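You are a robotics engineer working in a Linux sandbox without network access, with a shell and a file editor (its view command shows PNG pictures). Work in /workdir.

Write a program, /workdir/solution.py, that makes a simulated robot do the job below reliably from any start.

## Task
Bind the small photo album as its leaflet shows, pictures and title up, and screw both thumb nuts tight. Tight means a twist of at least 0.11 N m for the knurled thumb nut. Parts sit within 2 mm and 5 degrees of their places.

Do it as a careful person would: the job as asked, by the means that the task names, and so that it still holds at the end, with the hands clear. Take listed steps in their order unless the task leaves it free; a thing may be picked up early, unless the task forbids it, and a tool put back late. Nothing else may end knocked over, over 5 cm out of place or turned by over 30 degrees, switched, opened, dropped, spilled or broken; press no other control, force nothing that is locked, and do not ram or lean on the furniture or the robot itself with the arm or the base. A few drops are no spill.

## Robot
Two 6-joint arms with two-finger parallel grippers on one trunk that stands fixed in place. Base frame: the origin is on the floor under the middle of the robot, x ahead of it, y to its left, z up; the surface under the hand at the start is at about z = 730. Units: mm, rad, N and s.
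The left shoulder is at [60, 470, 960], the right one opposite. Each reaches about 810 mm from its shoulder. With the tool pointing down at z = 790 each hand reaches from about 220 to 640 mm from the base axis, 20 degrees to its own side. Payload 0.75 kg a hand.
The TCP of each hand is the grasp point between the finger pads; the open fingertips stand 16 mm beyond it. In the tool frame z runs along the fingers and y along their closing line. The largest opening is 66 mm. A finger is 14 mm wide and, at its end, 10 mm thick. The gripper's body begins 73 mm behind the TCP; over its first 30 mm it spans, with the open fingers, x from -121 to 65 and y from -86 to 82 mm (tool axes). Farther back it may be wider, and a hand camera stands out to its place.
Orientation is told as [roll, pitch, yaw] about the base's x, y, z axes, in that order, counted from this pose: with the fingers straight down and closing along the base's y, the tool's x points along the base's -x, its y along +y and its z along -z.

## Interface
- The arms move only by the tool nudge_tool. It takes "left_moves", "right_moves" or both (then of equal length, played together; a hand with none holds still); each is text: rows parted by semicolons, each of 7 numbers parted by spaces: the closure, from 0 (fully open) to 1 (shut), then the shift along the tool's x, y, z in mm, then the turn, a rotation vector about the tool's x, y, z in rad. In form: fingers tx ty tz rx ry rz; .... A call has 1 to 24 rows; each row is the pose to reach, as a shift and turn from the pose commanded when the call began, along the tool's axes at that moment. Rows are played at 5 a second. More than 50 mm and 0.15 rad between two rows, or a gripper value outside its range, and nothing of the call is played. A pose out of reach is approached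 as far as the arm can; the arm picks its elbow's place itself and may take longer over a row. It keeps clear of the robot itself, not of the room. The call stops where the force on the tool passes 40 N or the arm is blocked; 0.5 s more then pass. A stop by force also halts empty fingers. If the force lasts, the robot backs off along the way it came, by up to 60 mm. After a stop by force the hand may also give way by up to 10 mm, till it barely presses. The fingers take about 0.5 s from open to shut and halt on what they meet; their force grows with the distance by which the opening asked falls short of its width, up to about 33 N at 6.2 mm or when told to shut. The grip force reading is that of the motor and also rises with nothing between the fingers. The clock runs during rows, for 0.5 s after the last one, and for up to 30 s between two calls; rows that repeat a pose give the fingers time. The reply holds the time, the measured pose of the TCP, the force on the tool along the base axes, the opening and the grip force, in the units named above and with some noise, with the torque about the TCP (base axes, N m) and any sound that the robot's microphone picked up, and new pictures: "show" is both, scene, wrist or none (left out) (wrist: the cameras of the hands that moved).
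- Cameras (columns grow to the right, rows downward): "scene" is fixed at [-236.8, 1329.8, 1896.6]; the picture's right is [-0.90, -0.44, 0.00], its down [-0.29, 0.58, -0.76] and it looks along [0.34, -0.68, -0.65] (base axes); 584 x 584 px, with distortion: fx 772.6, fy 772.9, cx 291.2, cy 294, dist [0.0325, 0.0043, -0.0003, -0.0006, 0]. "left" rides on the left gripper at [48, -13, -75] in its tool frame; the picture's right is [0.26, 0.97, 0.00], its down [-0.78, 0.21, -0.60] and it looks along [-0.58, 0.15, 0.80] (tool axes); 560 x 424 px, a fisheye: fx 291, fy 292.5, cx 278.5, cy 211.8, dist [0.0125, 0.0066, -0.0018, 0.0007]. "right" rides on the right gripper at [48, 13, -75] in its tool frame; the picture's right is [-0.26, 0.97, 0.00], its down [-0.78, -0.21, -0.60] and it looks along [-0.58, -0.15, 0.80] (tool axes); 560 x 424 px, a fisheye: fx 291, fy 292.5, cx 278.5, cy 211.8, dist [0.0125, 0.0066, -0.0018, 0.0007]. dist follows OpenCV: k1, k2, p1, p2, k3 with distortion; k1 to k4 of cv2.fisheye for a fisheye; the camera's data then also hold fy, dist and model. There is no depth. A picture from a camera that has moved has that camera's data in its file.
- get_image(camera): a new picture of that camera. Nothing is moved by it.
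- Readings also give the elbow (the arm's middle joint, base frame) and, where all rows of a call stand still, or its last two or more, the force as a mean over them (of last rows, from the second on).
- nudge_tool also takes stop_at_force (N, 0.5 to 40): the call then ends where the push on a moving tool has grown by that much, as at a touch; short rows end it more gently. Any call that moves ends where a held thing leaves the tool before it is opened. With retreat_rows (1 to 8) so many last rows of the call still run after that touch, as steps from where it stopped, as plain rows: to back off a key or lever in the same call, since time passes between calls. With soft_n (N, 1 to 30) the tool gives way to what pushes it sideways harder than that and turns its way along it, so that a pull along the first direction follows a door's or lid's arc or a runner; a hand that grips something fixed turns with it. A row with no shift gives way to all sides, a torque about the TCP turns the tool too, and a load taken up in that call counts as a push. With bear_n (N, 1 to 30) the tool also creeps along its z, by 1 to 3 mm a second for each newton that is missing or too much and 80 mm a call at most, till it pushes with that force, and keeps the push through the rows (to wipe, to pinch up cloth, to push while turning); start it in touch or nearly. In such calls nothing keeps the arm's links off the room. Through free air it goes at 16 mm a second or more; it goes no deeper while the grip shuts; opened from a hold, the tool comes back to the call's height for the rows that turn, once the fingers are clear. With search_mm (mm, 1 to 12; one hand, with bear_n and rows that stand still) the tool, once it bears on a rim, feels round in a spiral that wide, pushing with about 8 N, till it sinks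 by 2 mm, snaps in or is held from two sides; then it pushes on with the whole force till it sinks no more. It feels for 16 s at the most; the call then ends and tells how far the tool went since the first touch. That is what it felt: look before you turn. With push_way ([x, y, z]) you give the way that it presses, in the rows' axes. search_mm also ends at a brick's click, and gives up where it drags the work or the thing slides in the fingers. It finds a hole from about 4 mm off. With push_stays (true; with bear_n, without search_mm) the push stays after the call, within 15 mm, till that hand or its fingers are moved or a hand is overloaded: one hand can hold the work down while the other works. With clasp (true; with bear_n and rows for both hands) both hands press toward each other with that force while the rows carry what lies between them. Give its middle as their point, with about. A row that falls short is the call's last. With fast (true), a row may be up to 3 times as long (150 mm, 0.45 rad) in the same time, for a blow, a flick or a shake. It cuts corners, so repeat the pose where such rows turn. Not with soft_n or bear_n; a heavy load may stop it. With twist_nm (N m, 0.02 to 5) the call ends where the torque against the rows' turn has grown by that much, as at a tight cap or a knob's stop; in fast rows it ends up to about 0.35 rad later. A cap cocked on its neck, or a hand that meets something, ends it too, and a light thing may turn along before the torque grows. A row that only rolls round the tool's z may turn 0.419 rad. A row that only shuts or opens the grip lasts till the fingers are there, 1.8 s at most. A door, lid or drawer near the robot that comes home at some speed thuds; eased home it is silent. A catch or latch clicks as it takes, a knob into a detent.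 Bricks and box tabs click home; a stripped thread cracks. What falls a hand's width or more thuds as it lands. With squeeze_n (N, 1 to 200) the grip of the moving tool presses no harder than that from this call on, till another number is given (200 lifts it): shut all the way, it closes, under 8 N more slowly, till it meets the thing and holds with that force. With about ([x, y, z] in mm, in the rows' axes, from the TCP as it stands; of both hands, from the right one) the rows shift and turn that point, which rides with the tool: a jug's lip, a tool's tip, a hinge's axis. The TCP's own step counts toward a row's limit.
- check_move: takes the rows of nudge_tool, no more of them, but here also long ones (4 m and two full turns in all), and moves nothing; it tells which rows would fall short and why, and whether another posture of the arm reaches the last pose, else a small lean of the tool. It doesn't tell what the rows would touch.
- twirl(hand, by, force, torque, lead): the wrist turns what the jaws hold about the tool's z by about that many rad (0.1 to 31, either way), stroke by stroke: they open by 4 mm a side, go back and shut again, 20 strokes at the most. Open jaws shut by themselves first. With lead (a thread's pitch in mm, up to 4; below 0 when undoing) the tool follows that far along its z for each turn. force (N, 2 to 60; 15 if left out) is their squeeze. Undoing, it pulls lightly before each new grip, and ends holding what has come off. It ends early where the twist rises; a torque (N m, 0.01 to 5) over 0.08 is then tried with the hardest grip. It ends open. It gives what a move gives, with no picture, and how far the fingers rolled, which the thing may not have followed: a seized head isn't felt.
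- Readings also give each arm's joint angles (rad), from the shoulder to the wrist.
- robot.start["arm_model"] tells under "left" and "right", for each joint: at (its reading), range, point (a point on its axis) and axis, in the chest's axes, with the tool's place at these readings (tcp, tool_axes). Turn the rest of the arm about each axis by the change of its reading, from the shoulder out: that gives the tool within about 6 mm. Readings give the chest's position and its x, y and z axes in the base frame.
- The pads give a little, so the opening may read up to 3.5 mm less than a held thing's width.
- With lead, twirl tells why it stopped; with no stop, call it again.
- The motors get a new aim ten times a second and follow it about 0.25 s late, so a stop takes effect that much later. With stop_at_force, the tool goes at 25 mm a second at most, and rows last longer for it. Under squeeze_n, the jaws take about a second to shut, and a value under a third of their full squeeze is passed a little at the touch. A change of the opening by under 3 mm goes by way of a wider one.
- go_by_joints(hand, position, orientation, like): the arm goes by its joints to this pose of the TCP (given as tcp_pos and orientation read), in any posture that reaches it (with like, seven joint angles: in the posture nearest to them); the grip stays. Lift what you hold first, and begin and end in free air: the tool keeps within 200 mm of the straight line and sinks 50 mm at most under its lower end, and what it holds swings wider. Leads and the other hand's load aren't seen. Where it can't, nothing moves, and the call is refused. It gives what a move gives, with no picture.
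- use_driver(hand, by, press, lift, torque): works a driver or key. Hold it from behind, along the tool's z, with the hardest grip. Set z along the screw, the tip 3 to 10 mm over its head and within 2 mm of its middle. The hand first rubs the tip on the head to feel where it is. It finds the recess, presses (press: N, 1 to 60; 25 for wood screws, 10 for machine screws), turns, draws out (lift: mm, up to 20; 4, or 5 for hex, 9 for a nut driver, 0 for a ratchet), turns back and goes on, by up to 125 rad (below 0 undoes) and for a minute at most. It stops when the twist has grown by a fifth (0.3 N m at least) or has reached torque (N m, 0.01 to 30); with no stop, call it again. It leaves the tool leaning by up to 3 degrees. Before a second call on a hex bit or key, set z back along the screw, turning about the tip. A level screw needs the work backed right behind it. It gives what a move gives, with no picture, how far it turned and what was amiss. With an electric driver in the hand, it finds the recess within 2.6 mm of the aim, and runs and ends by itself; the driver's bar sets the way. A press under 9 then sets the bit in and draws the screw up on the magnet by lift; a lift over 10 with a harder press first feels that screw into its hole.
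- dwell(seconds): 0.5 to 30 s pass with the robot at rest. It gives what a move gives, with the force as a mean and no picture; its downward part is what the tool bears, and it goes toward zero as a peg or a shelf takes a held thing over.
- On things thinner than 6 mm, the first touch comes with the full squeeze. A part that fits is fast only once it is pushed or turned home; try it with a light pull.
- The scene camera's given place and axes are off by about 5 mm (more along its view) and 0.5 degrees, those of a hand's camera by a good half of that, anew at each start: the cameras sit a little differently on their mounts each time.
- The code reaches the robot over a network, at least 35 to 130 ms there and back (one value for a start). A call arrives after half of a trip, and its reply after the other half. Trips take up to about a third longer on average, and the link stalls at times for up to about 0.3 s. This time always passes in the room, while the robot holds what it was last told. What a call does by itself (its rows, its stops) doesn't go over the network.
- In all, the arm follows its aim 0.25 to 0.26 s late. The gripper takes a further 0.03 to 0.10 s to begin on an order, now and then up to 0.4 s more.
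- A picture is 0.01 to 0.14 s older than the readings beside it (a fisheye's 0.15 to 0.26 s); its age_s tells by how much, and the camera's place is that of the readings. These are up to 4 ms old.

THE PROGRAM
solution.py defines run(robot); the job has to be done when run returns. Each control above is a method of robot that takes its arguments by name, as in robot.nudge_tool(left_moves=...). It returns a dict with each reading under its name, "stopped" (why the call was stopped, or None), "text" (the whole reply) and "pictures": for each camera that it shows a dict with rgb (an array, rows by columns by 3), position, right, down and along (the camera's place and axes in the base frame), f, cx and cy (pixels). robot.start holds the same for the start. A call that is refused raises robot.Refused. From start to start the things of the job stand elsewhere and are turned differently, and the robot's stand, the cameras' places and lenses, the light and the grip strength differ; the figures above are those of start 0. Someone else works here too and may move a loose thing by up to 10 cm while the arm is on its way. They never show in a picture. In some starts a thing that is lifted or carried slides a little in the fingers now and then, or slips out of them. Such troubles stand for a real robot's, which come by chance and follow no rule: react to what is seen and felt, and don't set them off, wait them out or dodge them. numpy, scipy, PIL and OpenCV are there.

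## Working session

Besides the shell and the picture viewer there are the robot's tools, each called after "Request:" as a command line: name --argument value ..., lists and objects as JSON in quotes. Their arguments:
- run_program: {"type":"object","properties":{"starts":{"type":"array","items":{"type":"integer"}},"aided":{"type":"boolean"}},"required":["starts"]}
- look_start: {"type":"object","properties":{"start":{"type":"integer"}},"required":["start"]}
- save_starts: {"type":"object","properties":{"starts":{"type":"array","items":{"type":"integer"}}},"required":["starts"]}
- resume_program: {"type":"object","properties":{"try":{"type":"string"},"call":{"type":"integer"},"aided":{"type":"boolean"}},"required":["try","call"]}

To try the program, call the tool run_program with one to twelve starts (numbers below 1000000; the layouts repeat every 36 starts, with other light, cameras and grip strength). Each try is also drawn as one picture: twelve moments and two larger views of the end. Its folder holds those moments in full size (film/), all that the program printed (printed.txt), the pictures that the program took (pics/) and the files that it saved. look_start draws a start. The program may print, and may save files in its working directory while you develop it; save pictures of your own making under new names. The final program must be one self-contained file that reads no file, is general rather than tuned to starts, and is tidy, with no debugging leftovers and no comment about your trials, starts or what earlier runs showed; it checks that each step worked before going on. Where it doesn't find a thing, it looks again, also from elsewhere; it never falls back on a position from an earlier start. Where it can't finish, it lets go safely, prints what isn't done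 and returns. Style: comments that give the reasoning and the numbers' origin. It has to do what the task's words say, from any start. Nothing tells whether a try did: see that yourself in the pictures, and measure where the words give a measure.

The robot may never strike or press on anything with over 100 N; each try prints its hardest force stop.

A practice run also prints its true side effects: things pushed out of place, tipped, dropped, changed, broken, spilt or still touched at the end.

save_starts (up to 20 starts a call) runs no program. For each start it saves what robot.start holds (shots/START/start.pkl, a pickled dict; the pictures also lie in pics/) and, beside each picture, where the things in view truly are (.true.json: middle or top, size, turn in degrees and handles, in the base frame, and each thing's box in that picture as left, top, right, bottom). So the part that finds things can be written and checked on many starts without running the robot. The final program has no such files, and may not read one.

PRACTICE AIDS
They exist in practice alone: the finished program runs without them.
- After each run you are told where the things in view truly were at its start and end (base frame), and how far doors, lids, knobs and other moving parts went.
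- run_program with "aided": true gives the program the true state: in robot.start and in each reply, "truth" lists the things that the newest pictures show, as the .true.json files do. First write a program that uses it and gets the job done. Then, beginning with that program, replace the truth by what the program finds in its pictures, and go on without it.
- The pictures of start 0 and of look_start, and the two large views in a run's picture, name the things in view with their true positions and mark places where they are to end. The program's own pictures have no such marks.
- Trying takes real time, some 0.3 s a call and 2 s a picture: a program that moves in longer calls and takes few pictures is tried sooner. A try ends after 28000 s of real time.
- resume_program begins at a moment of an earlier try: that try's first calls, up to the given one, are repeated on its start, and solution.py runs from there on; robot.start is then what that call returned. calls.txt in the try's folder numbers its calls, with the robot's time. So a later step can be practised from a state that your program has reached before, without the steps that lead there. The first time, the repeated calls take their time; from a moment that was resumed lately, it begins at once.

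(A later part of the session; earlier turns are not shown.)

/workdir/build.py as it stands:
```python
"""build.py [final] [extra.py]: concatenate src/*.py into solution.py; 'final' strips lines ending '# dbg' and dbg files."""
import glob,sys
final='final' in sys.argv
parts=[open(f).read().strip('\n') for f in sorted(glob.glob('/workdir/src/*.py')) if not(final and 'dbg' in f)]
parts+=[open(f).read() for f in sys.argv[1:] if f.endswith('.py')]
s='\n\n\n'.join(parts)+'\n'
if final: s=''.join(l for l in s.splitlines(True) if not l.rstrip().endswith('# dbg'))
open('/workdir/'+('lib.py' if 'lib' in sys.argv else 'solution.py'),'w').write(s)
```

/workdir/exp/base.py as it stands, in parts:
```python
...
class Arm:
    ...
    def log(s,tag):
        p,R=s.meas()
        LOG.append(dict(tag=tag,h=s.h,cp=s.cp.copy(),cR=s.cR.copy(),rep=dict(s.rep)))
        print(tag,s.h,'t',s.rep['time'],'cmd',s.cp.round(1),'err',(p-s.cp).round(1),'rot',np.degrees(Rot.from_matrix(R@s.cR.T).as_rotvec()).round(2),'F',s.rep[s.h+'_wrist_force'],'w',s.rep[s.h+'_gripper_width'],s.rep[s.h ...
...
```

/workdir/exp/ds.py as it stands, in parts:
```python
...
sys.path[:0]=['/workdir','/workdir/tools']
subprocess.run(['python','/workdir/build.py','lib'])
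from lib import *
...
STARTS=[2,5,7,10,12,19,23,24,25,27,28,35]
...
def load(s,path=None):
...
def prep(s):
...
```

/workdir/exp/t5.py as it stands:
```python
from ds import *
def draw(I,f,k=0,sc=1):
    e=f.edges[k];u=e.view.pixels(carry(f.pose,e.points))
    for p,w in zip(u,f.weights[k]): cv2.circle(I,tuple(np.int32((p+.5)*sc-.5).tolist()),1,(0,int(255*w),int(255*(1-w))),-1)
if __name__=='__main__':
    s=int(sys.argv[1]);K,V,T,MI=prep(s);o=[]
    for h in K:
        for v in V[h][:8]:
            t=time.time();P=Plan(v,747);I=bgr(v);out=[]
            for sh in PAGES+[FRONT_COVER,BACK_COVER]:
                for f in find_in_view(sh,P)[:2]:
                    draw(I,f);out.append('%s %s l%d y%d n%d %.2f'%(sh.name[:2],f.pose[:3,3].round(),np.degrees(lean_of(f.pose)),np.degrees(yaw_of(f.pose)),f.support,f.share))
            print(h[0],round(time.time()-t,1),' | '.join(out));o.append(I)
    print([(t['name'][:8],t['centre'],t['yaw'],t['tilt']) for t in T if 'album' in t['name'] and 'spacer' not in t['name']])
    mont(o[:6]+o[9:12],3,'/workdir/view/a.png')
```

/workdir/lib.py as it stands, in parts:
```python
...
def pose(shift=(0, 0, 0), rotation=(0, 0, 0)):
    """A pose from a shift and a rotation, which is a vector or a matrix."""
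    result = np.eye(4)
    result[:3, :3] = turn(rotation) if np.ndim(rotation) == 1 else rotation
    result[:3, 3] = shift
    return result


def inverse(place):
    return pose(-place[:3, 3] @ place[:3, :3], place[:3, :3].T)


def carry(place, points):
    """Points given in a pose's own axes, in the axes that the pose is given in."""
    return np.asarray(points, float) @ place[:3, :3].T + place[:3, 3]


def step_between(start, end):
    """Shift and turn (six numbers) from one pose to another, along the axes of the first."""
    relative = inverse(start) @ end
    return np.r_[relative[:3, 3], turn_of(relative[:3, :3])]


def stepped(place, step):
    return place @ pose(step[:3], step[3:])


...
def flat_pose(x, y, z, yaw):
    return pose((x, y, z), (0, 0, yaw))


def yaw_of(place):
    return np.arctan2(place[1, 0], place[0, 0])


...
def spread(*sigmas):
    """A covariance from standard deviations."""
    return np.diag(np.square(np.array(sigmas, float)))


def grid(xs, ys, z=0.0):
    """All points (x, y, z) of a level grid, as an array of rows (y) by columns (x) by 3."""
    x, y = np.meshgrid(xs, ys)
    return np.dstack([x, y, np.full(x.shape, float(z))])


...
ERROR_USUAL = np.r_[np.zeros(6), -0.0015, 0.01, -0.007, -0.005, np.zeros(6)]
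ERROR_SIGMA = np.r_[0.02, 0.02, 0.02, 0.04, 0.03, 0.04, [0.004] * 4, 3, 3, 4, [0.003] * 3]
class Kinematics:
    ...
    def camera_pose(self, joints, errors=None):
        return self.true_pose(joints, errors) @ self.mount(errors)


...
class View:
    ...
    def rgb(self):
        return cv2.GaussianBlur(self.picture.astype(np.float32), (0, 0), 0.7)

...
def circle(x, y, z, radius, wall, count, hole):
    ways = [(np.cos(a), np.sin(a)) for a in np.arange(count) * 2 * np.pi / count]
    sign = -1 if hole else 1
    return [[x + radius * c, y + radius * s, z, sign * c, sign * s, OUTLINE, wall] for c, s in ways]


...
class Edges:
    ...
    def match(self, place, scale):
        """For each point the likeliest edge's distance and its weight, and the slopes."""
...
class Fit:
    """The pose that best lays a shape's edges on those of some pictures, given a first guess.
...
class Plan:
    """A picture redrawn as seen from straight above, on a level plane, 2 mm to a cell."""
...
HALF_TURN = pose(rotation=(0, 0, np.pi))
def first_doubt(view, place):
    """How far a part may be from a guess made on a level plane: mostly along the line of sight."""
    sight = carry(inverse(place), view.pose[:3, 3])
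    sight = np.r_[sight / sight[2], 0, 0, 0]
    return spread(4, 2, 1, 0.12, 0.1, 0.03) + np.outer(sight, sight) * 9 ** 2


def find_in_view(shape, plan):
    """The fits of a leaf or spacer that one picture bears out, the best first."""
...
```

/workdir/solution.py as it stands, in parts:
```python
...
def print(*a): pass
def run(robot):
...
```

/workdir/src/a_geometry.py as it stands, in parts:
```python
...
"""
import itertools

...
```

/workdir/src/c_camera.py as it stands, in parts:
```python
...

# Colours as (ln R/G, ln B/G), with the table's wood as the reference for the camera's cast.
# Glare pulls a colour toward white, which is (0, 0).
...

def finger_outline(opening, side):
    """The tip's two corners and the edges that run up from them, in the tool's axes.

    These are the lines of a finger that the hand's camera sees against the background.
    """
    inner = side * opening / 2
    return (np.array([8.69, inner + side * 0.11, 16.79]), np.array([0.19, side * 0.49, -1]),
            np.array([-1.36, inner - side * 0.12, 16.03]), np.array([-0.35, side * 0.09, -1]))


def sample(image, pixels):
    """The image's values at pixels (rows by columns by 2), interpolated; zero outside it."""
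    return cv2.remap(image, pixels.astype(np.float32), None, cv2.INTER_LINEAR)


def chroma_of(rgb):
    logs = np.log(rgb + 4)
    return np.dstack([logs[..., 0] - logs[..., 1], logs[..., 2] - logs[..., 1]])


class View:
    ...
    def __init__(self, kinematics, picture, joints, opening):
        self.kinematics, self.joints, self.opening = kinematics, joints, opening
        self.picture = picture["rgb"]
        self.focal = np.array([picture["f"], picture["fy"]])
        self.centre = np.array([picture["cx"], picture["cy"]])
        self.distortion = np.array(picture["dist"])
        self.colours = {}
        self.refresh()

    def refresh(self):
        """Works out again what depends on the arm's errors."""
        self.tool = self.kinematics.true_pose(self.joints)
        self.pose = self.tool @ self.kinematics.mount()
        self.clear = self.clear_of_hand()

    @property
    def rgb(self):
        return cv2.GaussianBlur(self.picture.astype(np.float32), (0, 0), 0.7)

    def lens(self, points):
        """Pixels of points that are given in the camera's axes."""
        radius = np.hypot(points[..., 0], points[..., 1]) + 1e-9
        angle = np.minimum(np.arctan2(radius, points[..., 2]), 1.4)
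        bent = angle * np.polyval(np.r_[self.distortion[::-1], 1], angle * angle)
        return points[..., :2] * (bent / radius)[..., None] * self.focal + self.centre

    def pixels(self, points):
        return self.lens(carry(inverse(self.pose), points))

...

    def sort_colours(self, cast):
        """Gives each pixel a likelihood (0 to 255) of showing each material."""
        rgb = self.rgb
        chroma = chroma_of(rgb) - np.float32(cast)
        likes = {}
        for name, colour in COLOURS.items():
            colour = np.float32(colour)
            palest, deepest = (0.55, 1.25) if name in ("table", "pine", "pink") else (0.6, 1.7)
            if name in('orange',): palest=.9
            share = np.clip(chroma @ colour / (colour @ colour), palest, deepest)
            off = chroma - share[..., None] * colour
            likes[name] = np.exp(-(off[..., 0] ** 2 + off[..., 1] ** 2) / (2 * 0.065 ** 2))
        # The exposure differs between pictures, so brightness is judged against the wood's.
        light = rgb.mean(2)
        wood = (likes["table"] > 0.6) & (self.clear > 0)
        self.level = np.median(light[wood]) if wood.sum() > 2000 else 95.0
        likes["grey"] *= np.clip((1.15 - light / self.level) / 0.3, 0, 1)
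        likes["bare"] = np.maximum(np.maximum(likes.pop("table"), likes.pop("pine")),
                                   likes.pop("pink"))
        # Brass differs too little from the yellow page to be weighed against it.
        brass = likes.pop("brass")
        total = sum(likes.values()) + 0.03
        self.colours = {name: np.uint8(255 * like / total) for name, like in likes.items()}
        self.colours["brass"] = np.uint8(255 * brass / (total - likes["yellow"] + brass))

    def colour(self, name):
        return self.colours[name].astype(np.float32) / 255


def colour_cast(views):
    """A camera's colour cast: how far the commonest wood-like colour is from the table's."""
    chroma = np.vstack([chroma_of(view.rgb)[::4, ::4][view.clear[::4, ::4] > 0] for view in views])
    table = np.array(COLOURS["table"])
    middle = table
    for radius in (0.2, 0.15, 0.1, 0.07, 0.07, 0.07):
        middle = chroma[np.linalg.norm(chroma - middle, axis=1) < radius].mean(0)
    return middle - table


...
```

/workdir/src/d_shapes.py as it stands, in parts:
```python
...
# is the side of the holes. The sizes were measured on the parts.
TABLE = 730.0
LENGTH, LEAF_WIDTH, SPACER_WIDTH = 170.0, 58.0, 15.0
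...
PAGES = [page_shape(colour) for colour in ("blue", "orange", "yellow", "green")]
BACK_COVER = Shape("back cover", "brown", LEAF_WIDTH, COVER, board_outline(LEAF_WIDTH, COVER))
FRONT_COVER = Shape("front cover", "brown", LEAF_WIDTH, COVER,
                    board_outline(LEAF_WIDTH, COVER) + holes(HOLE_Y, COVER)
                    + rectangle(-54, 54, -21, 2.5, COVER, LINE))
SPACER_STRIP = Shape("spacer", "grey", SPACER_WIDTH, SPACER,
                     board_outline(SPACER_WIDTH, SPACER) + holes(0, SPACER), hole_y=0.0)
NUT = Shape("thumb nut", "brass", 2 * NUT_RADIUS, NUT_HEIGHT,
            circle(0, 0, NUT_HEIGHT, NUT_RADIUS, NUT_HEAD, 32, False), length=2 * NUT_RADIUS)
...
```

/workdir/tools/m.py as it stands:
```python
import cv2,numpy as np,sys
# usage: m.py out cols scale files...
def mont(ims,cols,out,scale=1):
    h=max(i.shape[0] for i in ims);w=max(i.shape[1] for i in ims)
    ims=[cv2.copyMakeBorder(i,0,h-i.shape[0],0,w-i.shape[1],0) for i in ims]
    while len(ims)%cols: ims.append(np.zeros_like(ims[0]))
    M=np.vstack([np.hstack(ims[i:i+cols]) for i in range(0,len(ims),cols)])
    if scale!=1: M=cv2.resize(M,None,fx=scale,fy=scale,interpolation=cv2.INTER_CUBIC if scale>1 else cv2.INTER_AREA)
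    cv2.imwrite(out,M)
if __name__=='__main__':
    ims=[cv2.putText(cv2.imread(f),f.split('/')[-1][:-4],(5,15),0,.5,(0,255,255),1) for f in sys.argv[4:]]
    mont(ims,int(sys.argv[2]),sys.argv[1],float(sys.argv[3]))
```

View /workdir/view/a.png

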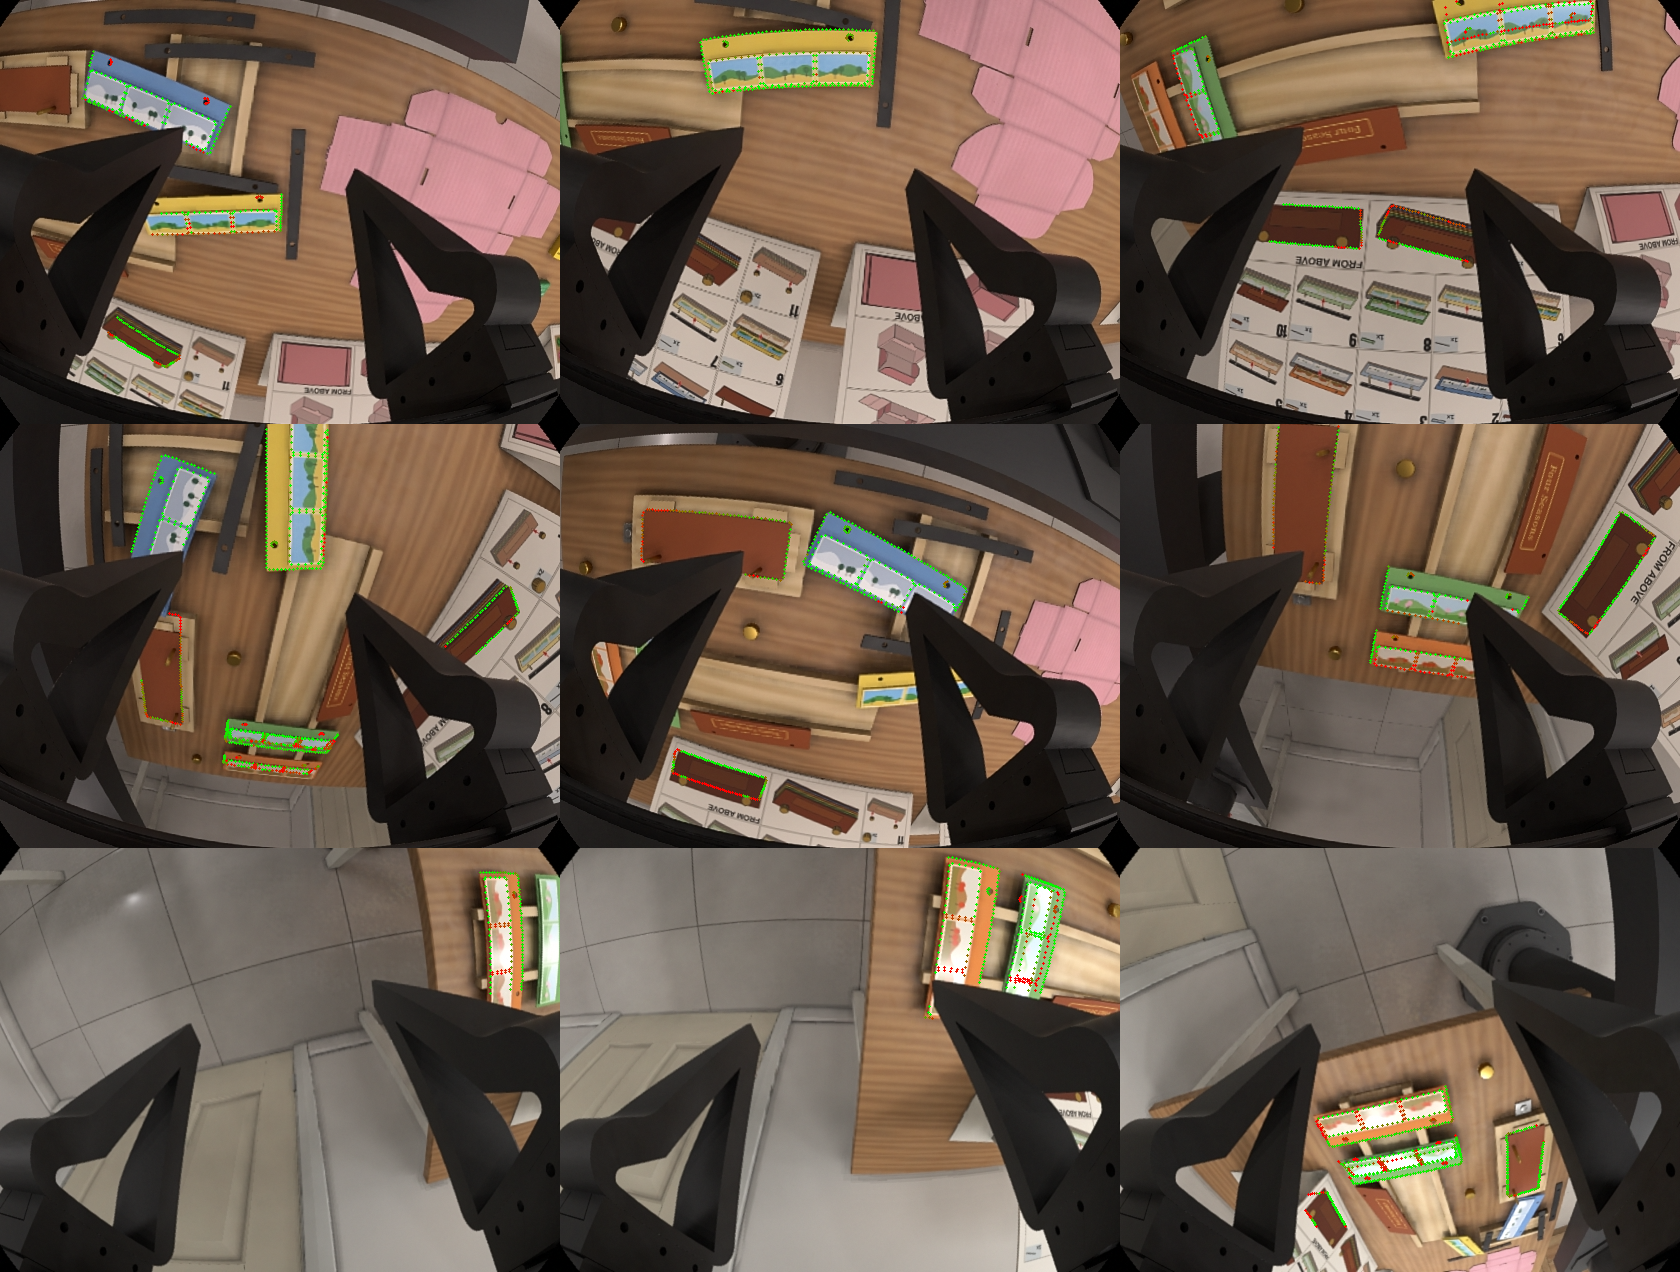

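```bash
cd /workdir; cat > src/f_calibration.py <<'E'
# --------------------------------------------------------------------------------- calibration

# What the error model leaves unexplained between one posture and another.
POSTURE_DOUBT = spread(0.3, 0.3, 0.3, 0.002, 0.002, 0.002)


class Sighting:
    """A resting part's pose relative to the camera in one picture."""

    def __init__(self, key, fit):
        view = fit.edges[0].view
        self.key, self.kinematics, self.joints = key, view.kinematics, view.joints
        self.relative = inverse(view.pose) @ fit.pose
        self.information = fit.information @ np.linalg.inv(np.eye(6)
                                                           + POSTURE_DOUBT @ fit.information)

    def place(self, errors=None):
        return self.kinematics.camera_pose(self.joints, errors) @ self.relative


def calibrate(priors, sightings):
    """Sets the arms' errors so that all sightings of each part agree; returns the parts' poses.

    `priors` gives each arm's kinematics its expected errors and their information matrix.
    The back cover lies level in its jig, which ties the result to the table.
    """
    places = {}
    for sighting in sorted(sightings, key=lambda s: np.trace(s.information[:3, :3])):
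        places[sighting.key] = sighting.place()
    count = len(ERROR_USUAL)
    slots = {arm: count * i + np.arange(count) for i, arm in enumerate(priors)}
    slots.update({key: count * len(priors) + 6 * i + np.arange(6) for i, key in enumerate(places)})
    for tolerance in (100, 40, 15, 8, 4, 3, 3):
        size = count * len(priors) + 6 * len(places)
        normal, pull = np.eye(size) * 1e-4, np.zeros(size)

        def add(columns, slopes, miss, information):
            normal[np.ix_(columns, columns)] += slopes.T @ information @ slopes
            pull[columns] -= slopes.T @ information @ miss

        for arm, (expected, information) in priors.items():
            add(slots[arm], np.eye(count), arm.errors - expected, information)
        if BACK_COVER in places:
            jig = places[BACK_COVER]
            slopes = np.zeros((3, 6))
            slopes[0, 2], slopes[1, 4], slopes[2, 3] = 1, -1, 1
            add(slots[BACK_COVER], slopes, np.array([jig[2, 3] - JIG_TOP, jig[2, 0], jig[2, 1]]),
                np.linalg.inv(spread(1.0, 0.002, 0.002)))
        nudged = {}
        for sighting in sightings:
            arm, joints = sighting.kinematics, sighting.joints
            if id(joints) not in nudged:
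                nudged[id(joints)] = [arm.camera_pose(joints, arm.errors + nudge)
                                      for nudge in np.diag(ERROR_SIGMA) * 1e-3]
            seen = sighting.place()
            changes = inverse(seen) @ np.array(nudged[id(joints)]) @ sighting.relative
            slopes = np.hstack([changes[:, :3, 3], changes[:, [2, 0, 1], [1, 2, 0]]]).T
            miss = step_between(places[sighting.key], seen)
            sighting.misfit = np.sqrt(max(0, miss @ sighting.information @ miss))
            add(np.r_[slots[arm], slots[sighting.key]],
                np.hstack([slopes / (ERROR_SIGMA * 1e-3), -np.eye(6)]), miss,
                sighting.information / (1 + (sighting.misfit / tolerance) ** 2) ** 2)
        step = np.linalg.solve(normal, pull)
        for arm in priors:
            arm.errors = arm.errors + step[slots[arm]]
        places = {key: stepped(place, step[slots[key]]) for key, place in places.items()}
    return places
E
sed -i 's/^TABLE = 730.0/TABLE, JIG_TOP = 730.0, 744.0/' src/d_shapes.py
cat > exp/t6.py <<'E'
from ds import *
def name2shape(n):
    for sh in PAGES:
        if n.startswith(sh.colour): return sh
    return {'album front cover':FRONT_COVER,'album back cover':BACK_COVER,'album spacer':SPACER_STRIP,'knurled thumb nut':NUT}.get(n)
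def priors(K,MI,free=False):
    P={}
    for h,k in K.items():
        I=np.diag(ERROR_SIGMA**-2.);e=ERROR_USUAL.copy();e[10:]=k.errors[10:]
        if not free: I[10:,10:]=np.linalg.inv(np.linalg.inv(MI[h])+spread(.3,.3,.3,.001,.001,.001))
        P[k]=(e,I)
    return P
def boot(s,free=False):
    K,V,T,MI=prep(s);TT={name2shape(t['name']):t for t in T};S=[]
    for h in K:
        for v in V[h][:9]:
            P=Plan(v,747)
            for sh in PAGES+[FRONT_COVER,BACK_COVER]:
                if sh not in TT: continue
                for f in find_in_view(sh,P):
                    if np.linalg.norm(f.pose[:2,3]-TT[sh]['centre'][:2])<45:
                        if sh is BACK_COVER and f.pose[1,0]>0: f=Fit(sh,[v],f.pose@HALF_TURN,first_doubt(v,f.pose@HALF_TURN))
                        if np.cos(yaw_of(f.pose)-np.radians(TT[sh]['yaw']))>.9: S.append(Sighting(sh,f));break
    m0={h:K[h].errors[10:13].copy() for h in K}
    pl=calibrate(priors(K,MI,free),S)
    for h in K:
        for v in V[h]: v.refresh()
    return K,V,T,TT,S,pl,m0
if __name__=='__main__':
    for s in map(int,sys.argv[1:]):
        K,V,T,TT,S,pl,m0=boot(s,True)
        print(s,len(S),'misfit',np.percentile([x.misfit for x in S],[50,80,95]),'mount diff',*[K[h].errors[10:13]-m0[h] for h in K])
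        print('   ',' '.join('%s%s'%(sh.name[:2],(carry(p,(0,0,(18 if sh is BACK_COVER else sh.height/2)))-TT[sh]['centre']).round(1)) for sh,p in pl.items()))
        pickle.dump(({h:K[h].errors for h in K},{sh.name:p for sh,p in pl.items()}),open(f'cal{s}.pkl','wb'))
E
cd exp; (python t6.py 2 5 7 10 12 19 > o1 &  sleep 1; python t6.py 23 24 25 27 28 35 > o2; wait); cat o1 o2 | sed 's/  */ /g'
```

```text
2 48 misfit [ 1.69 6.75 22.58] mount diff [0.27 0.23 0.11] [ 0.13 0.55 -0.89]
 ye[-2.8 2. -2.7] ba[-1.4 1.2 -0.2] fr[-0.9 3.2 -2.8] gr[ 0.3 2. -2.2] or[ 0.4 0.9 -3.1] bl[-0.9 2.8 -1.7]
5 42 misfit [ 2.26 3.81 15.7 ] mount diff [-0.25 0.34 -1.06] [0.04 0.38 0.72]
 ye[ 7.3 -2.4 -1. ] bl[ 4.7 -3.7 -0.7] ba[ 3.5 -2.6 -0.2] or[ 2.5 -3.5 -2.7] gr[ 3.7 -5. -2.5] fr[ 4.6 -4.1 -2.2]
7 43 misfit [ 1.63 2.62 13.63] mount diff [ 0.38 1.09 -0.59] [-0.12 0.24 -0.16]
 ba[ 0.4 -4. 0.2] or[-1.4 -5.7 0.2] ye[ 3.2 -4.6 -1.3] bl[ 2.2 -3.8 -1.3] fr[ 6.9 5.1 -11.4] gr[-0.1 -5.8 -0.1]
10 38 misfit [1.99 3.43 7.63] mount diff [-0.21 0.44 -1.16] [ 0.45 0.15 -1.64]
 ye[-1. -2.1 0.5] fr[-0.2 -2.7 -2.6] ba[-2. -1.7 0.6] bl[-1.3 -2.2 -0.8] or[-2.3 -2.4 -0.6] gr[-3.1 -2.7 0.2]
12 42 misfit [1.78 3.69 7.43] mount diff [ 0.72 0.12 -2.87] [-0.33 0.24 -0.52]
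 ye[ 1.6 -4.5 0.3] or[-1.8 -4. 0.1] gr[-0.6 -5.4 0.8] fr[ 1.9 -4.2 0.4] ba[-0.4 -3.7 0.5] bl[ 0.8 -3.6 -0.7]
19 47 misfit [ 2.59 4.03 12.66] mount diff [ 0.52 0.5 -1.02] [-0.21 0.08 -1.43]
 bl[-1.2 -0.1 -1.1] or[-1.9 -1. -0.6] ba[-1.9 -0.3 -0.1] ye[-2. -0.2 -0.4] gr[-2.3 -0.4 -0.9] fr[-0.5 0.6 -1.4]
23 44 misfit [1.82 2.71 5.24] mount diff [ 0.31 0.34 -1.17] [ 0.24 0.42 -1.05]
 gr[-0.2 4.1 3.4] ba[-0.7 2.3 0.3] ye[-3.3 2.9 0.7] or[ 0.8 2.9 -0.3] bl[-1.3 4.7 0.3] fr[ 1.4 3.8 -0.9]
24 45 misfit [ 2.33 4.26 14.92] mount diff [-0.28 0.04 -1.11] [-0.34 0.69 0.8 ]
 or[ 5.9 -0.6 -1.7] ye[ 5.1 0. -2.6] bl[ 4.1 0.1 -1.1] gr[ 5.7 0.1 -0.7] ba[ 4.8 0.5 -0.1] fr[ 7.2 0.6 -1.4]
25 53 misfit [ 1.75 4.67 23.49] mount diff [ 0.26 0.21 -1.19] [-0.17 0.34 -1.64]
 ba[-3.6 3.6 -0. ] ye[-6.4 5.4 -1.5] gr[-1.8 6.5 -0.7] or[-0.9 5. -1.6] fr[-2.8 6.3 -1. ] bl[-4.1 6.4 -1.1]
27 39 misfit [1.75 2.64 4.39] mount diff [-0.12 -0.2 -1.82] [ 0.2 0.32 -1.43]
 gr[-2.8 -0.6 -2.9] ba[-3. -0.5 -0.8] ye[-2.3 -0.4 -2.6] fr[-2.1 -0.5 -3. ] bl[-2.6 0.1 -1.6] or[-2.8 -1.8 -2.6]
28 50 misfit [ 2.57 3.97 15.72] mount diff [ 0.23 0.57 -0.13] [-0.19 0.42 -1.43]
 ba[ 5.7 -0.8 0.4] ye[ 4. -1.6 0.1] or[7.3 1.3 1. ] fr[6.3 0.4 0.8] gr[6.4 0.7 1.2] bl[5.7 0.4 0.9]
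35 48 misfit [1.74 2.69 5.31] mount diff [ 0.1 0.11 -0.3 ] [-0.45 0.26 -1.21]
 bl[-7.1 -1.1 -1.5] ye[-7.4 -1.7 -2. ] gr[-8.4 -1.8 -0.8] ba[-8.7 -1.6 -0.3] or[-9.8 -3. 0.1] fr[-6.9 -2.4 -1.1]
```

```bash
cd /workdir
cat > exp/t7.py <<'E'
from t6 import *
out={}
for s in STARTS:
    K,V,T,MI=prep(s);E,pl=pickle.load(open(f'cal{s}.pkl','rb'));TT={name2shape(t['name']).name:t for t in T if name2shape(t['name'])}
    for h in K: K[h].errors=E[h]
    A=np.array([TT[n]['centre'][:2] for n in pl]);B=np.array([p[:2,3] for p in pl.values()]);M=cv2.estimateAffinePartial2D(A,B,method=cv2.LMEDS)[0]
    things=[]
    for t in T:
        sh=name2shape(t['name']);c=M@np.r_[t['centre'][:2],1]
        if sh is not None and sh.name in pl: things.append((sh.colour,pl[sh.name],t['size'],t))
        else: things.append((sh.colour if sh else t['name'],flat_pose(*c,t['centre'][2]-t['size'][2]/2,np.radians(t['yaw'])+np.arctan2(M[1,0],M[0,0])),t['size'],t))
    def covered(P,me,zmin,mg=9):
        c=np.zeros(len(P),bool)
        for n,p,sz,t in things:
            if t is me or t['centre'][2]<zmin: continue
            L=carry(inverse(p),P);c|=(abs(L[:,0])<sz[0]/2+mg)&(abs(L[:,1])<sz[1]/2+mg)
        return c
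    S=[]
    for n,p,sz,t in things:
        if n in('blue','orange','yellow','green'): P=grid(np.r_[-80:-66:4,-52:53:4,68:81:4],[13,17,21,25],2)
        elif n=='brown': P=grid(np.r_[-40:41:4],[-25,7,11,15,19,24] if 'front' in t['name'] else np.r_[-24:12:6],4)
        elif n=='grey' and t['tilt'] in(0,1,180): P=grid(np.r_[-50:51:3],[-2,0,2],3)
        elif n=='brass' and t['tilt']<3: P=grid(np.r_[-3:4:1.5],np.r_[-3:4:1.5],13)
        elif 'rest' in n: P=grid(np.r_[-sz[0]/2+8:sz[0]/2-8:8],np.r_[-40:41:8],10);n='pine'
        elif 'mailer' in n: P=grid(np.r_[-10:11:5],[0],1);n='pink'
        else: continue
        P=carry(p,P.reshape(-1,3));S.append((n,P[~covered(P,t,t['centre'][2]-(3 if n=='pine' else 6 if n!='pink' else 50) if n!='pine' else 0,14 if n=='pine' else 9)] if n in('pine','pink','grey','brass') else P[~np.array([False]*len(P))]))
    j=pl['back cover'][:3,3];P=grid(np.r_[j[0]-70:j[0]+250:9],np.r_[j[1]-220:j[1]+300:9],730).reshape(-1,3);S.append(('table',P[~covered(P,None,0,25)]))
    for h in K:
        c=colour_cast(V[h][:8]);print(s,h,c,[int(v.level) for v in V[h]])
        for v in V[h][:9]:
            v.refresh();rgb=v.rgb;F=np.dstack([chroma_of(rgb)-c,np.log((rgb.mean(2)+4)/v.level)]).astype(np.float32)
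            for n,P in S:
                if not len(P): continue
                u=v.pixels(P)[None];ok=(sample(v.clear,u)[0]>0)&(np.linalg.norm(P[:,:2]-v.pose[:2,3],axis=1)<1.2*(v.pose[2,3]-740))
                out.setdefault(n,[]).append(np.c_[sample(F,u)[0][ok],np.full(ok.sum(),s)])
pickle.dump({n:np.vstack(o) for n,o in out.items()},open('col.pkl','wb'))
E
cat > exp/t8.py <<'E'
import pickle,numpy as np,cv2,sys
D=pickle.load(open('col.pkl','rb'))
C={'table':(60,100,150),'pine':(160,210,230),'pink':(200,150,255),'brown':(20,20,150),'orange':(0,140,255),'yellow':(0,230,230),'green':(0,200,0),'blue':(255,80,0),'grey':(120,120,120),'brass':(255,255,255)}
o=[]
for i,j,xr,yr in [(0,1,(-.7,1.1),(-1.4,.7)),(0,2,(-.7,1.1),(-1.6,1.1)),(1,2,(-1.4,.7),(-1.6,1.1))]:
    I=np.zeros((700,600,3),np.uint8);f=lambda x,y:(int((x-xr[0])/(xr[1]-xr[0])*600),int(700-(y-yr[0])/(yr[1]-yr[0])*700))
    for g in np.arange(-2,2,.2): cv2.line(I,f(g,-3),f(g,3),(40,40,40) if abs(g)>.01 else (90,90,90));cv2.line(I,f(-3,g),f(3,g),(40,40,40) if abs(g)>.01 else (90,90,90))
    for k in range(1500):
        for n in C:
            x=D[n][np.random.randint(len(D[n]))];cv2.circle(I,f(x[i],x[j]),0,C[n],-1)
    o.append(I)
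cv2.imwrite('/workdir/view/a.png',np.hstack(o));print({n:len(d) for n,d in D.items()})
E
cd exp; python t7.py; python t8.py
```

```text
Traceback (most recent call last):
  File "/workdir/exp/t7.py", line 11, in <module>
    else: things.append((sh.colour if sh else t['name'],flat_pose(*c,t['centre'][2]-t['size'][2]/2,np.radians(t['yaw'])+np.arctan2(M[1,0],M[0,0])),t['size'],t))
                                                                                    ~^^^^^^^^
KeyError: 'size'
Traceback (most recent call last):
  File "/workdir/exp/t8.py", line 2, in <module>
    D=pickle.load(open('col.pkl','rb'))
                  ~~~~^^^^^^^^^^^^^^^^
FileNotFoundError: [Errno 2] No such file or directory: 'col.pkl'
```

View /workdir/view/a.png

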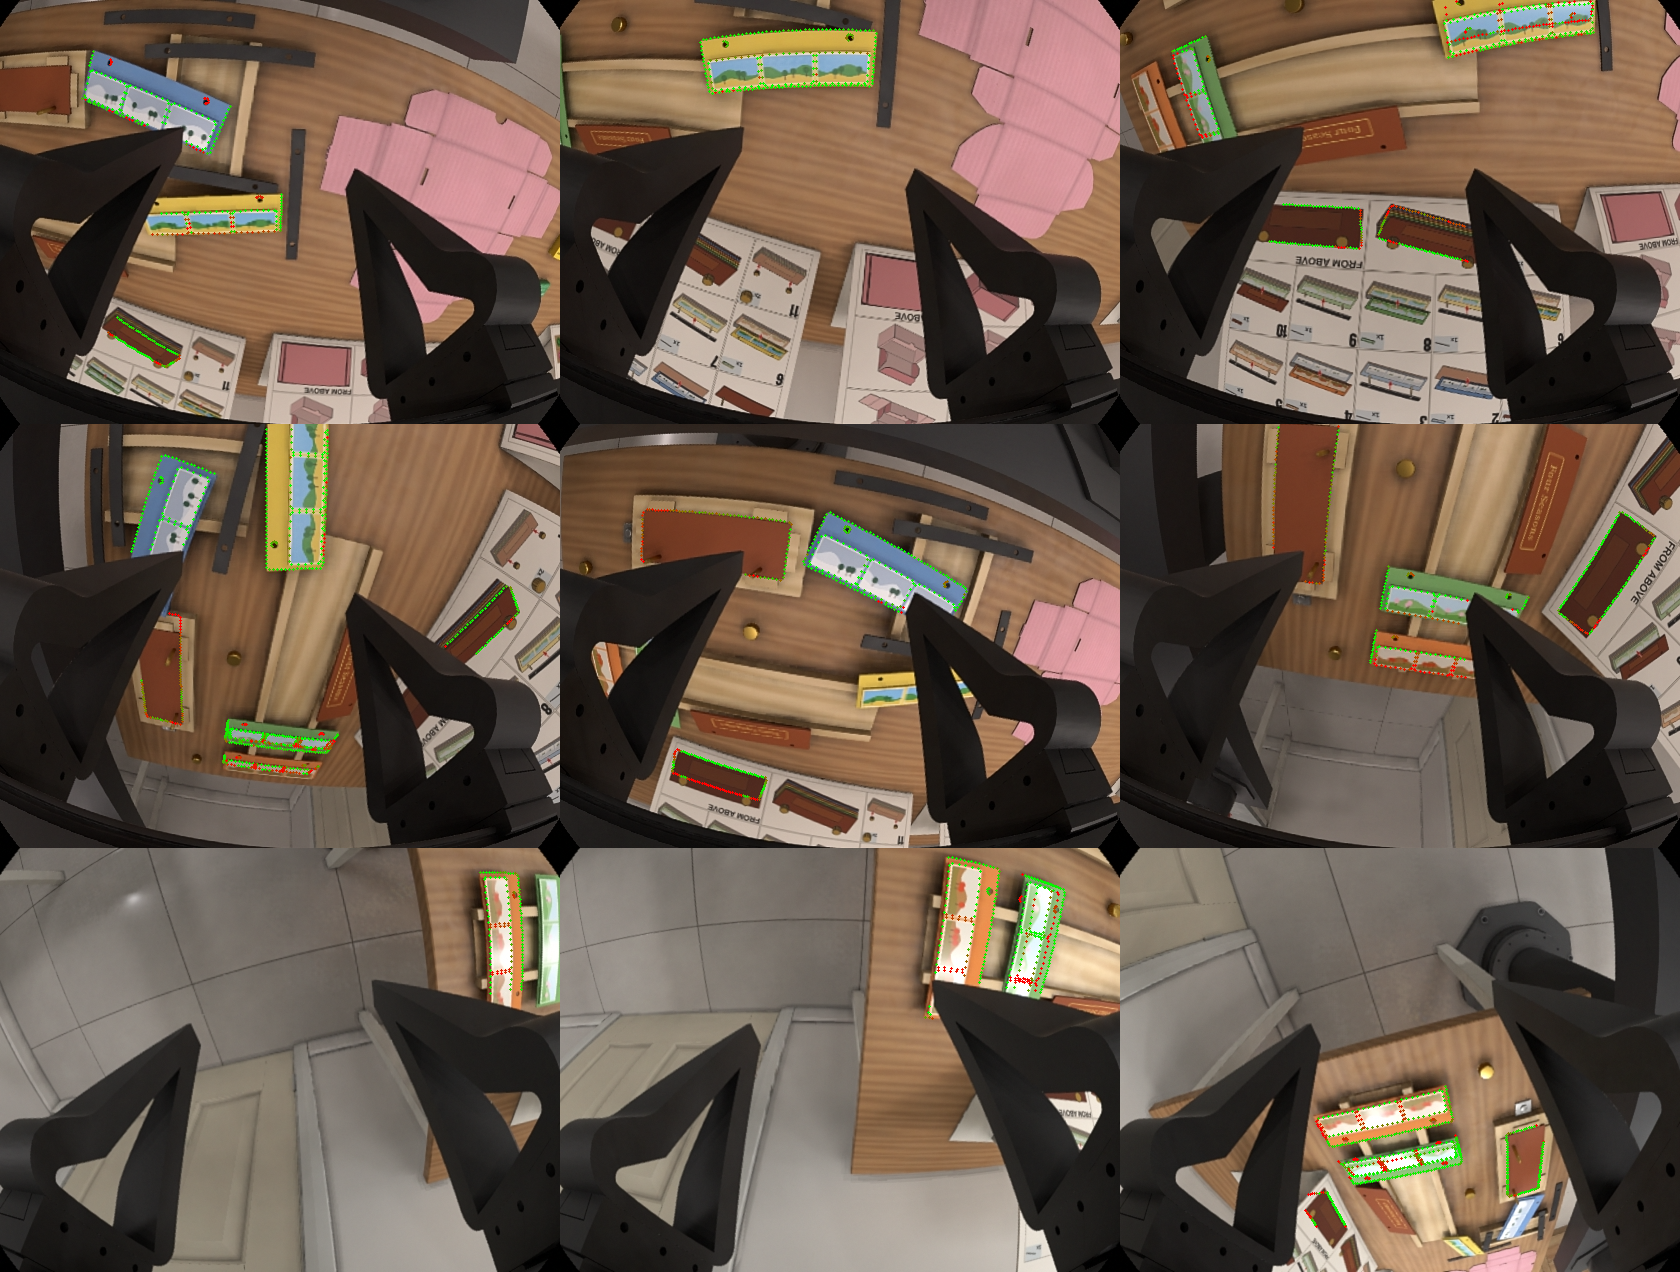

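```bash
cd /workdir/exp; sed -i "s/^    for t in T:$/    for t in T:\n        if 'size' not in t: t.update(size=[20,20,1],yaw=0,tilt=0)/" t7.py; python t7.py | cut -c1-60 && python t8.py
```

```text
2 left [-0.06  0.04] [110, 127, 115, 105, 108, 101, 106, 106
2 right [-0.01  0.01] [97, 101, 99, 100, 98, 102, 102, 103, 
5 left [-0.02  0.05] [104, 115, 106, 105, 96, 92, 86, 109, 1
5 right [0.01 0.03] [79, 82, 84, 94, 82, 92, 83, 78, 86, 90,
7 left [ 0.02 -0.02] [106, 113, 111, 94, 97, 88, 83, 106, 11
7 right [-0.01 -0.02] [115, 114, 117, 130, 100, 118, 107, 99
10 left [-0.06 -0.01] [109, 131, 116, 114, 109, 97, 95, 111,
10 right [ 0.03 -0.04] [116, 122, 128, 122, 113, 119, 115, 1
12 left [ 0.04 -0.08] [115, 133, 107, 115, 102, 111, 115, 11
12 right [ 0.04 -0.09] [113, 102, 104, 115, 92, 107, 107, 10
19 left [-0.05 -0.01] [140, 143, 132, 117, 117, 110, 115, 11
19 right [-0.02 -0.03] [108, 103, 113, 110, 108, 127, 116, 1
23 left [ 0.03 -0.07] [100, 99, 92, 87, 90, 91, 88, 88, 92, 
23 right [ 0.02 -0.06] [86, 81, 86, 87, 87, 98, 86, 86, 93, 
24 left [ 0.01 -0.08] [128, 132, 118, 115, 121, 121, 109, 12
24 right [-0.01 -0.05] [94, 98, 107, 108, 100, 100, 108, 97,
25 left [-0.04  0.01] [101, 106, 114, 102, 94, 85, 90, 111, 
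25 right [-0.03 -0.  ] [84, 99, 90, 99, 89, 94, 82, 80, 84, 
27 left [ 0.   -0.08] [86, 93, 97, 88, 91, 80, 88, 87, 86, 9
27 right [-0.02 -0.06] [85, 82, 92, 93, 86, 95, 85, 79, 94, 
28 left [-0.06  0.04] [107, 105, 108, 94, 97, 85, 91, 107, 1
28 right [-0.01 -0.02] [114, 106, 99, 120, 85, 101, 101, 100
35 left [ 0.02 -0.  ] [96, 112, 102, 95, 98, 102, 84, 102, 1
35 right [-0.   -0.01] [122, 127, 131, 120, 122, 133, 140, 1
{'blue': 10537, 'grey': 12809, 'orange': 12574, 'yellow': 8698, 'green': 11395, 'brown': 20466, 'brass': 2566, 'pine': 19215, 'pink': 1357, 'table': 30637}
```

View /workdir/view/a.png

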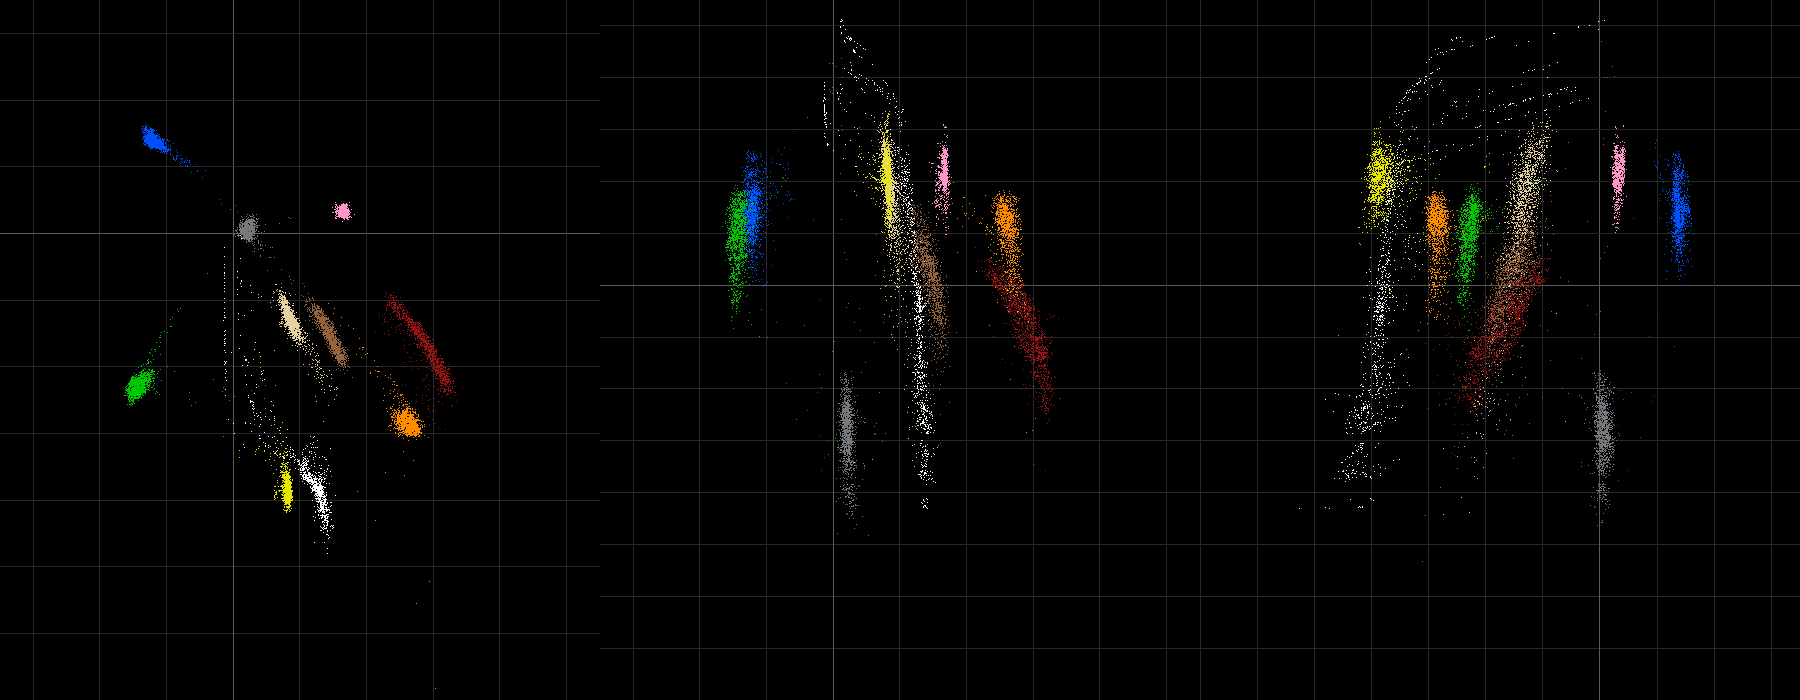

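```bash
cd /workdir; python - <<'E'
s=open('src/c_camera.py').read()
a=s.index("# Colours as");b=s.index("def finger_outline")
s=s[:a]+'''# Each material's colour as (ln R/G, ln B/G), from its palest, under glare, to its deepest.
# The table's wood is the reference for a camera's colour cast.
TABLE_COLOUR = np.array([0.29, -0.31])
COLOURS = {"table": ((0.21, -0.17), (0.35, -0.42)), "pine": ((0.13, -0.17), (0.26, -0.44)),
           "pink": ((0.28, 0.06), (0.34, 0.07)), "grey": ((0.03, 0.04), (0.05, -0.01)),
           "brown": ((0.44, -0.16), (0.68, -0.48)), "orange": ((0.46, -0.50), (0.56, -0.62)),
           "yellow": ((0.13, -0.64), (0.16, -0.85)), "brass": ((0.22, -0.66), (0.30, -0.95)),
           "green": ((-0.18, -0.30), (-0.32, -0.50)), "blue": ((-0.14, 0.19), (-0.28, 0.33))}


def colour_table():
    """For each material, its likelihood (0 to 255) over colours from -1.28 to 1.27 by 0.01."""
    span = np.arange(-128, 128) / 100
    chroma, likes = grid(span, span)[..., :2], {}
    for name, (pale, deep) in COLOURS.items():
        way = np.subtract(deep, pale)
        off = chroma - pale - np.clip((chroma - pale) @ way / (way @ way), 0, 1)[..., None] * way
        likes[name] = (1 + (off ** 2).sum(2) / 0.07 ** 2) ** -4
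    total = sum(likes.values()) + 0.01
    table = {name: like / total for name, like in likes.items()}
    table["bare"] = table["table"] + table["pine"] + table["pink"]
    # In shade the yellow page comes close to brass, and polished brass close to yellow.
    table["yellow"], table["brass"] = (table["yellow"] + table["brass"] / 2,
                                       table["brass"] + table["yellow"] / 2)
    return {name: np.float32(like) for name, like in table.items()}


COLOUR_TABLE = colour_table()


'''+s[b:]
s=s.replace("its likelihood (0 to 255) over","its likelihood over")
a=s.index("    def sort_colours");b=s.index("def colour_cast")
s=s[:a]+'''    def balance(self, cast):
        """Takes the camera's colour cast out, and gauges the exposure by the wood in view."""
        rgb = self.rgb
        self.chroma = np.uint8(np.clip((chroma_of(rgb) - np.float32(cast)) * 100 + 128.5, 0, 255))
        light, clear = rgb.mean(2), self.clear > 0
        wood = np.r_[light[clear & (self.colour("table") > 0.6)],
                     light[clear & (self.colour("pine") > 0.6)] / 1.3]
        self.level = np.median(wood) if len(wood) > 2000 else 100.0

    def colour(self, name):
        """For each pixel, how likely it is to show this material."""
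        like = COLOUR_TABLE[name][self.chroma[..., 1], self.chroma[..., 0]]
        if name == "grey":
            like *= np.clip((1.0 - self.rgb.mean(2) / self.level) / 0.25, 0, 1)
        if name == "brass":     # a lamp's reflection in it is overexposed
            red, green, blue = cv2.split(self.picture)
            like[(red > 245) & (green > 215) & (blue < 225)] = 1
        return like


'''+s[b:]
s=s.replace("        self.colours = {}\n","        self.chroma, self.level = None, 100.0\n")
s=s.replace('''    table = np.array(COLOURS["table"])
    middle = table
''','''    middle = TABLE_COLOUR
''').replace("return middle - table","return middle - TABLE_COLOUR")
s=s.replace('''    @property
    def rgb(self):
        return cv2.GaussianBlur(self.picture.astype(np.float32), (0, 0), 0.7)
''','''    @property
    @functools.lru_cache(maxsize=6)
    def rgb(self):
        return cv2.GaussianBlur(self.picture.astype(np.float32), (0, 0), 0.7)
''').replace("    def colour(self, name):","    @functools.lru_cache(maxsize=16)\n    def colour(self, name):")
open('src/c_camera.py','w').write(s)
s=open('src/a_geometry.py').read().replace("import itertools","import functools\nimport itertools");open('src/a_geometry.py','w').write(s)
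s=open('exp/ds.py').read().replace("sort_colours","balance").replace("subprocess.run(['python','/workdir/build.py','lib'])","import os\nif not os.environ.get('NB'): subprocess.run(['python','/workdir/build.py','lib'])");open('exp/ds.py','w').write(s)
E
cat > exp/t9.py <<'E'
# residuals per model edge, to check the part dimensions
from t6 import *
from t5 import draw
R={}
for s in STARTS[:8]:
    K,V,T,TT,S,pl,m0=boot(s,False)
    print(s,len(S),'misfit',np.percentile([x.misfit for x in S],[50,80,95]),' '.join('%s%.1f'%(sh.name[:2],(carry(p,(0,0,(18 if sh is BACK_COVER else sh.height/2)))-TT[sh]['centre'])[2]) for sh,p in pl.items()))
    pickle.dump(({h:K[h].errors for h in K},{sh.name:p for sh,p in pl.items()}),open(f'cal{s}.pkl','wb'))
    for sh,p in pl.items():
        vs=[v for h in K for v in V[h][:9] if np.linalg.norm(v.pose[:3,3]-p[:3,3])<380]
        if len(vs)<3: continue
        f=Fit(sh,vs,p,spread(1,1,1,.01,.01,.01),2)
        for e in f.edges:
            m,w,J=e.match(f.pose,2.5);o=(J[:,:3]*sh.outward[e.index]).sum(1)
            for i,mi,wi,oi,Ji in zip(e.index,m,w,o,J):
                if wi>.3:
                    P=sh.points[i];ow=sh.outward[i];hole=abs(abs(P[0])-60)<3.1 and abs(P[1]-21.5)<3.1
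                    key=('page' if sh.is_page else sh.name,int(sh.looks[i]),'hole' if hole else 'x%.1f'%abs(P[0]) if ow[0] else 'y%.1f'%P[1])
                    R.setdefault(key,[]).append((mi,wi,oi,Ji[2]))
for k in sorted(R):
    m,w,o,z=np.array(R[k]).T;A=np.c_[o,z];x=np.linalg.lstsq(A*w[:,None],m*w,rcond=None)[0]
    print(k,len(m),'outward,up mm',x,'only out %.2f'%((m*o*w).sum()/(o*o*w).sum()),'rms %.2f'%np.sqrt(np.average((m-A@x)**2,weights=w)))
E
cd exp; python t9.py
```

```text
2 54 misfit [ 2.18  7.4  11.78] ye-2.2 fr-1.8 gr-2.1 ba-0.1 or-2.9 bl-1.4
5 45 misfit [ 1.86  3.41 14.45] ye-1.2 bl-1.3 ba-0.3 fr-2.7 gr-2.8 or-2.9
7 48 misfit [ 1.72  2.71 16.56] or-0.1 fr-6.3 ba0.1 ye-1.0 gr-0.3 bl-1.6
10 43 misfit [2.17 4.01 8.31] ye0.3 fr-2.1 bl-0.7 gr0.4 ba0.6 or-0.3
12 45 misfit [ 1.89  3.43 10.26] gr0.6 or-0.2 ye-0.1 fr1.3 ba0.3 bl-1.3
19 52 misfit [2.76 5.53 9.71] bl-0.9 or-1.1 ye-0.7 ba0.1 gr-0.6 fr-1.4
23 44 misfit [2.02 3.63 7.76] fr-1.1 gr2.3 bl0.3 or-0.8 ye0.4 ba0.1
24 49 misfit [ 2.34  4.98 12.73] ye-3.0 or-1.4 fr-1.3 bl-1.2 gr-0.4 ba-0.1
('back cover', 0, 'x85.0') 1026 outward,up mm [0.13 0.04] only out 0.15 rms 0.43
('back cover', 0, 'y-29.0') 1629 outward,up mm [ 0.1  -0.09] only out 0.12 rms 0.38
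('back cover', 0, 'y29.0') 1620 outward,up mm [ 0.18 -0.55] only out 0.13 rms 0.40
('front cover', 0, 'hole') 248 outward,up mm [-0.25  0.22] only out -0.26 rms 0.62
('front cover', 0, 'x85.0') 745 outward,up mm [-0.11  0.21] only out -0.13 rms 0.42
('front cover', 0, 'y-29.0') 1268 outward,up mm [-0.23  0.2 ] only out -0.30 rms 0.60
('front cover', 0, 'y29.0') 1265 outward,up mm [-0.17  0.08] only out -0.18 rms 0.44
('front cover', 2, 'x54.0') 284 outward,up mm [-0.09 -0.69] only out -0.06 rms 0.40
('front cover', 2, 'y-21.0') 877 outward,up mm [-0.36 -0.15] only out -0.36 rms 0.37
('front cover', 2, 'y2.5') 901 outward,up mm [-0.45  0.06] only out -0.46 rms 0.28
('page', 0, 'hole') 1555 outward,up mm [0.29 0.24] only out 0.38 rms 0.42
('page', 0, 'x85.0') 2561 outward,up mm [ 0.01 -0.  ] only out 0.01 rms 0.30
('page', 0, 'y-29.0') 1854 outward,up mm [ 0.18 -0.39] only out 0.16 rms 0.39
('page', 0, 'y29.0') 4385 outward,up mm [-0.25  0.27] only out -0.18 rms 0.25
('page', 1, 'x25.5') 590 outward,up mm [0.23 0.06] only out 0.25 rms 0.39
('page', 1, 'x28.5') 594 outward,up mm [-0.39  0.09] only out -0.42 rms 0.37
('page', 1, 'x79.5') 1153 outward,up mm [-0.01 -0.17] only out -0.01 rms 0.32
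('page', 1, 'y-25.5') 2841 outward,up mm [-0.04 -0.41] only out -0.09 rms 0.32
('page', 1, 'y7.0') 3783 outward,up mm [-0.43  0.31] only out -0.46 rms 0.30
```

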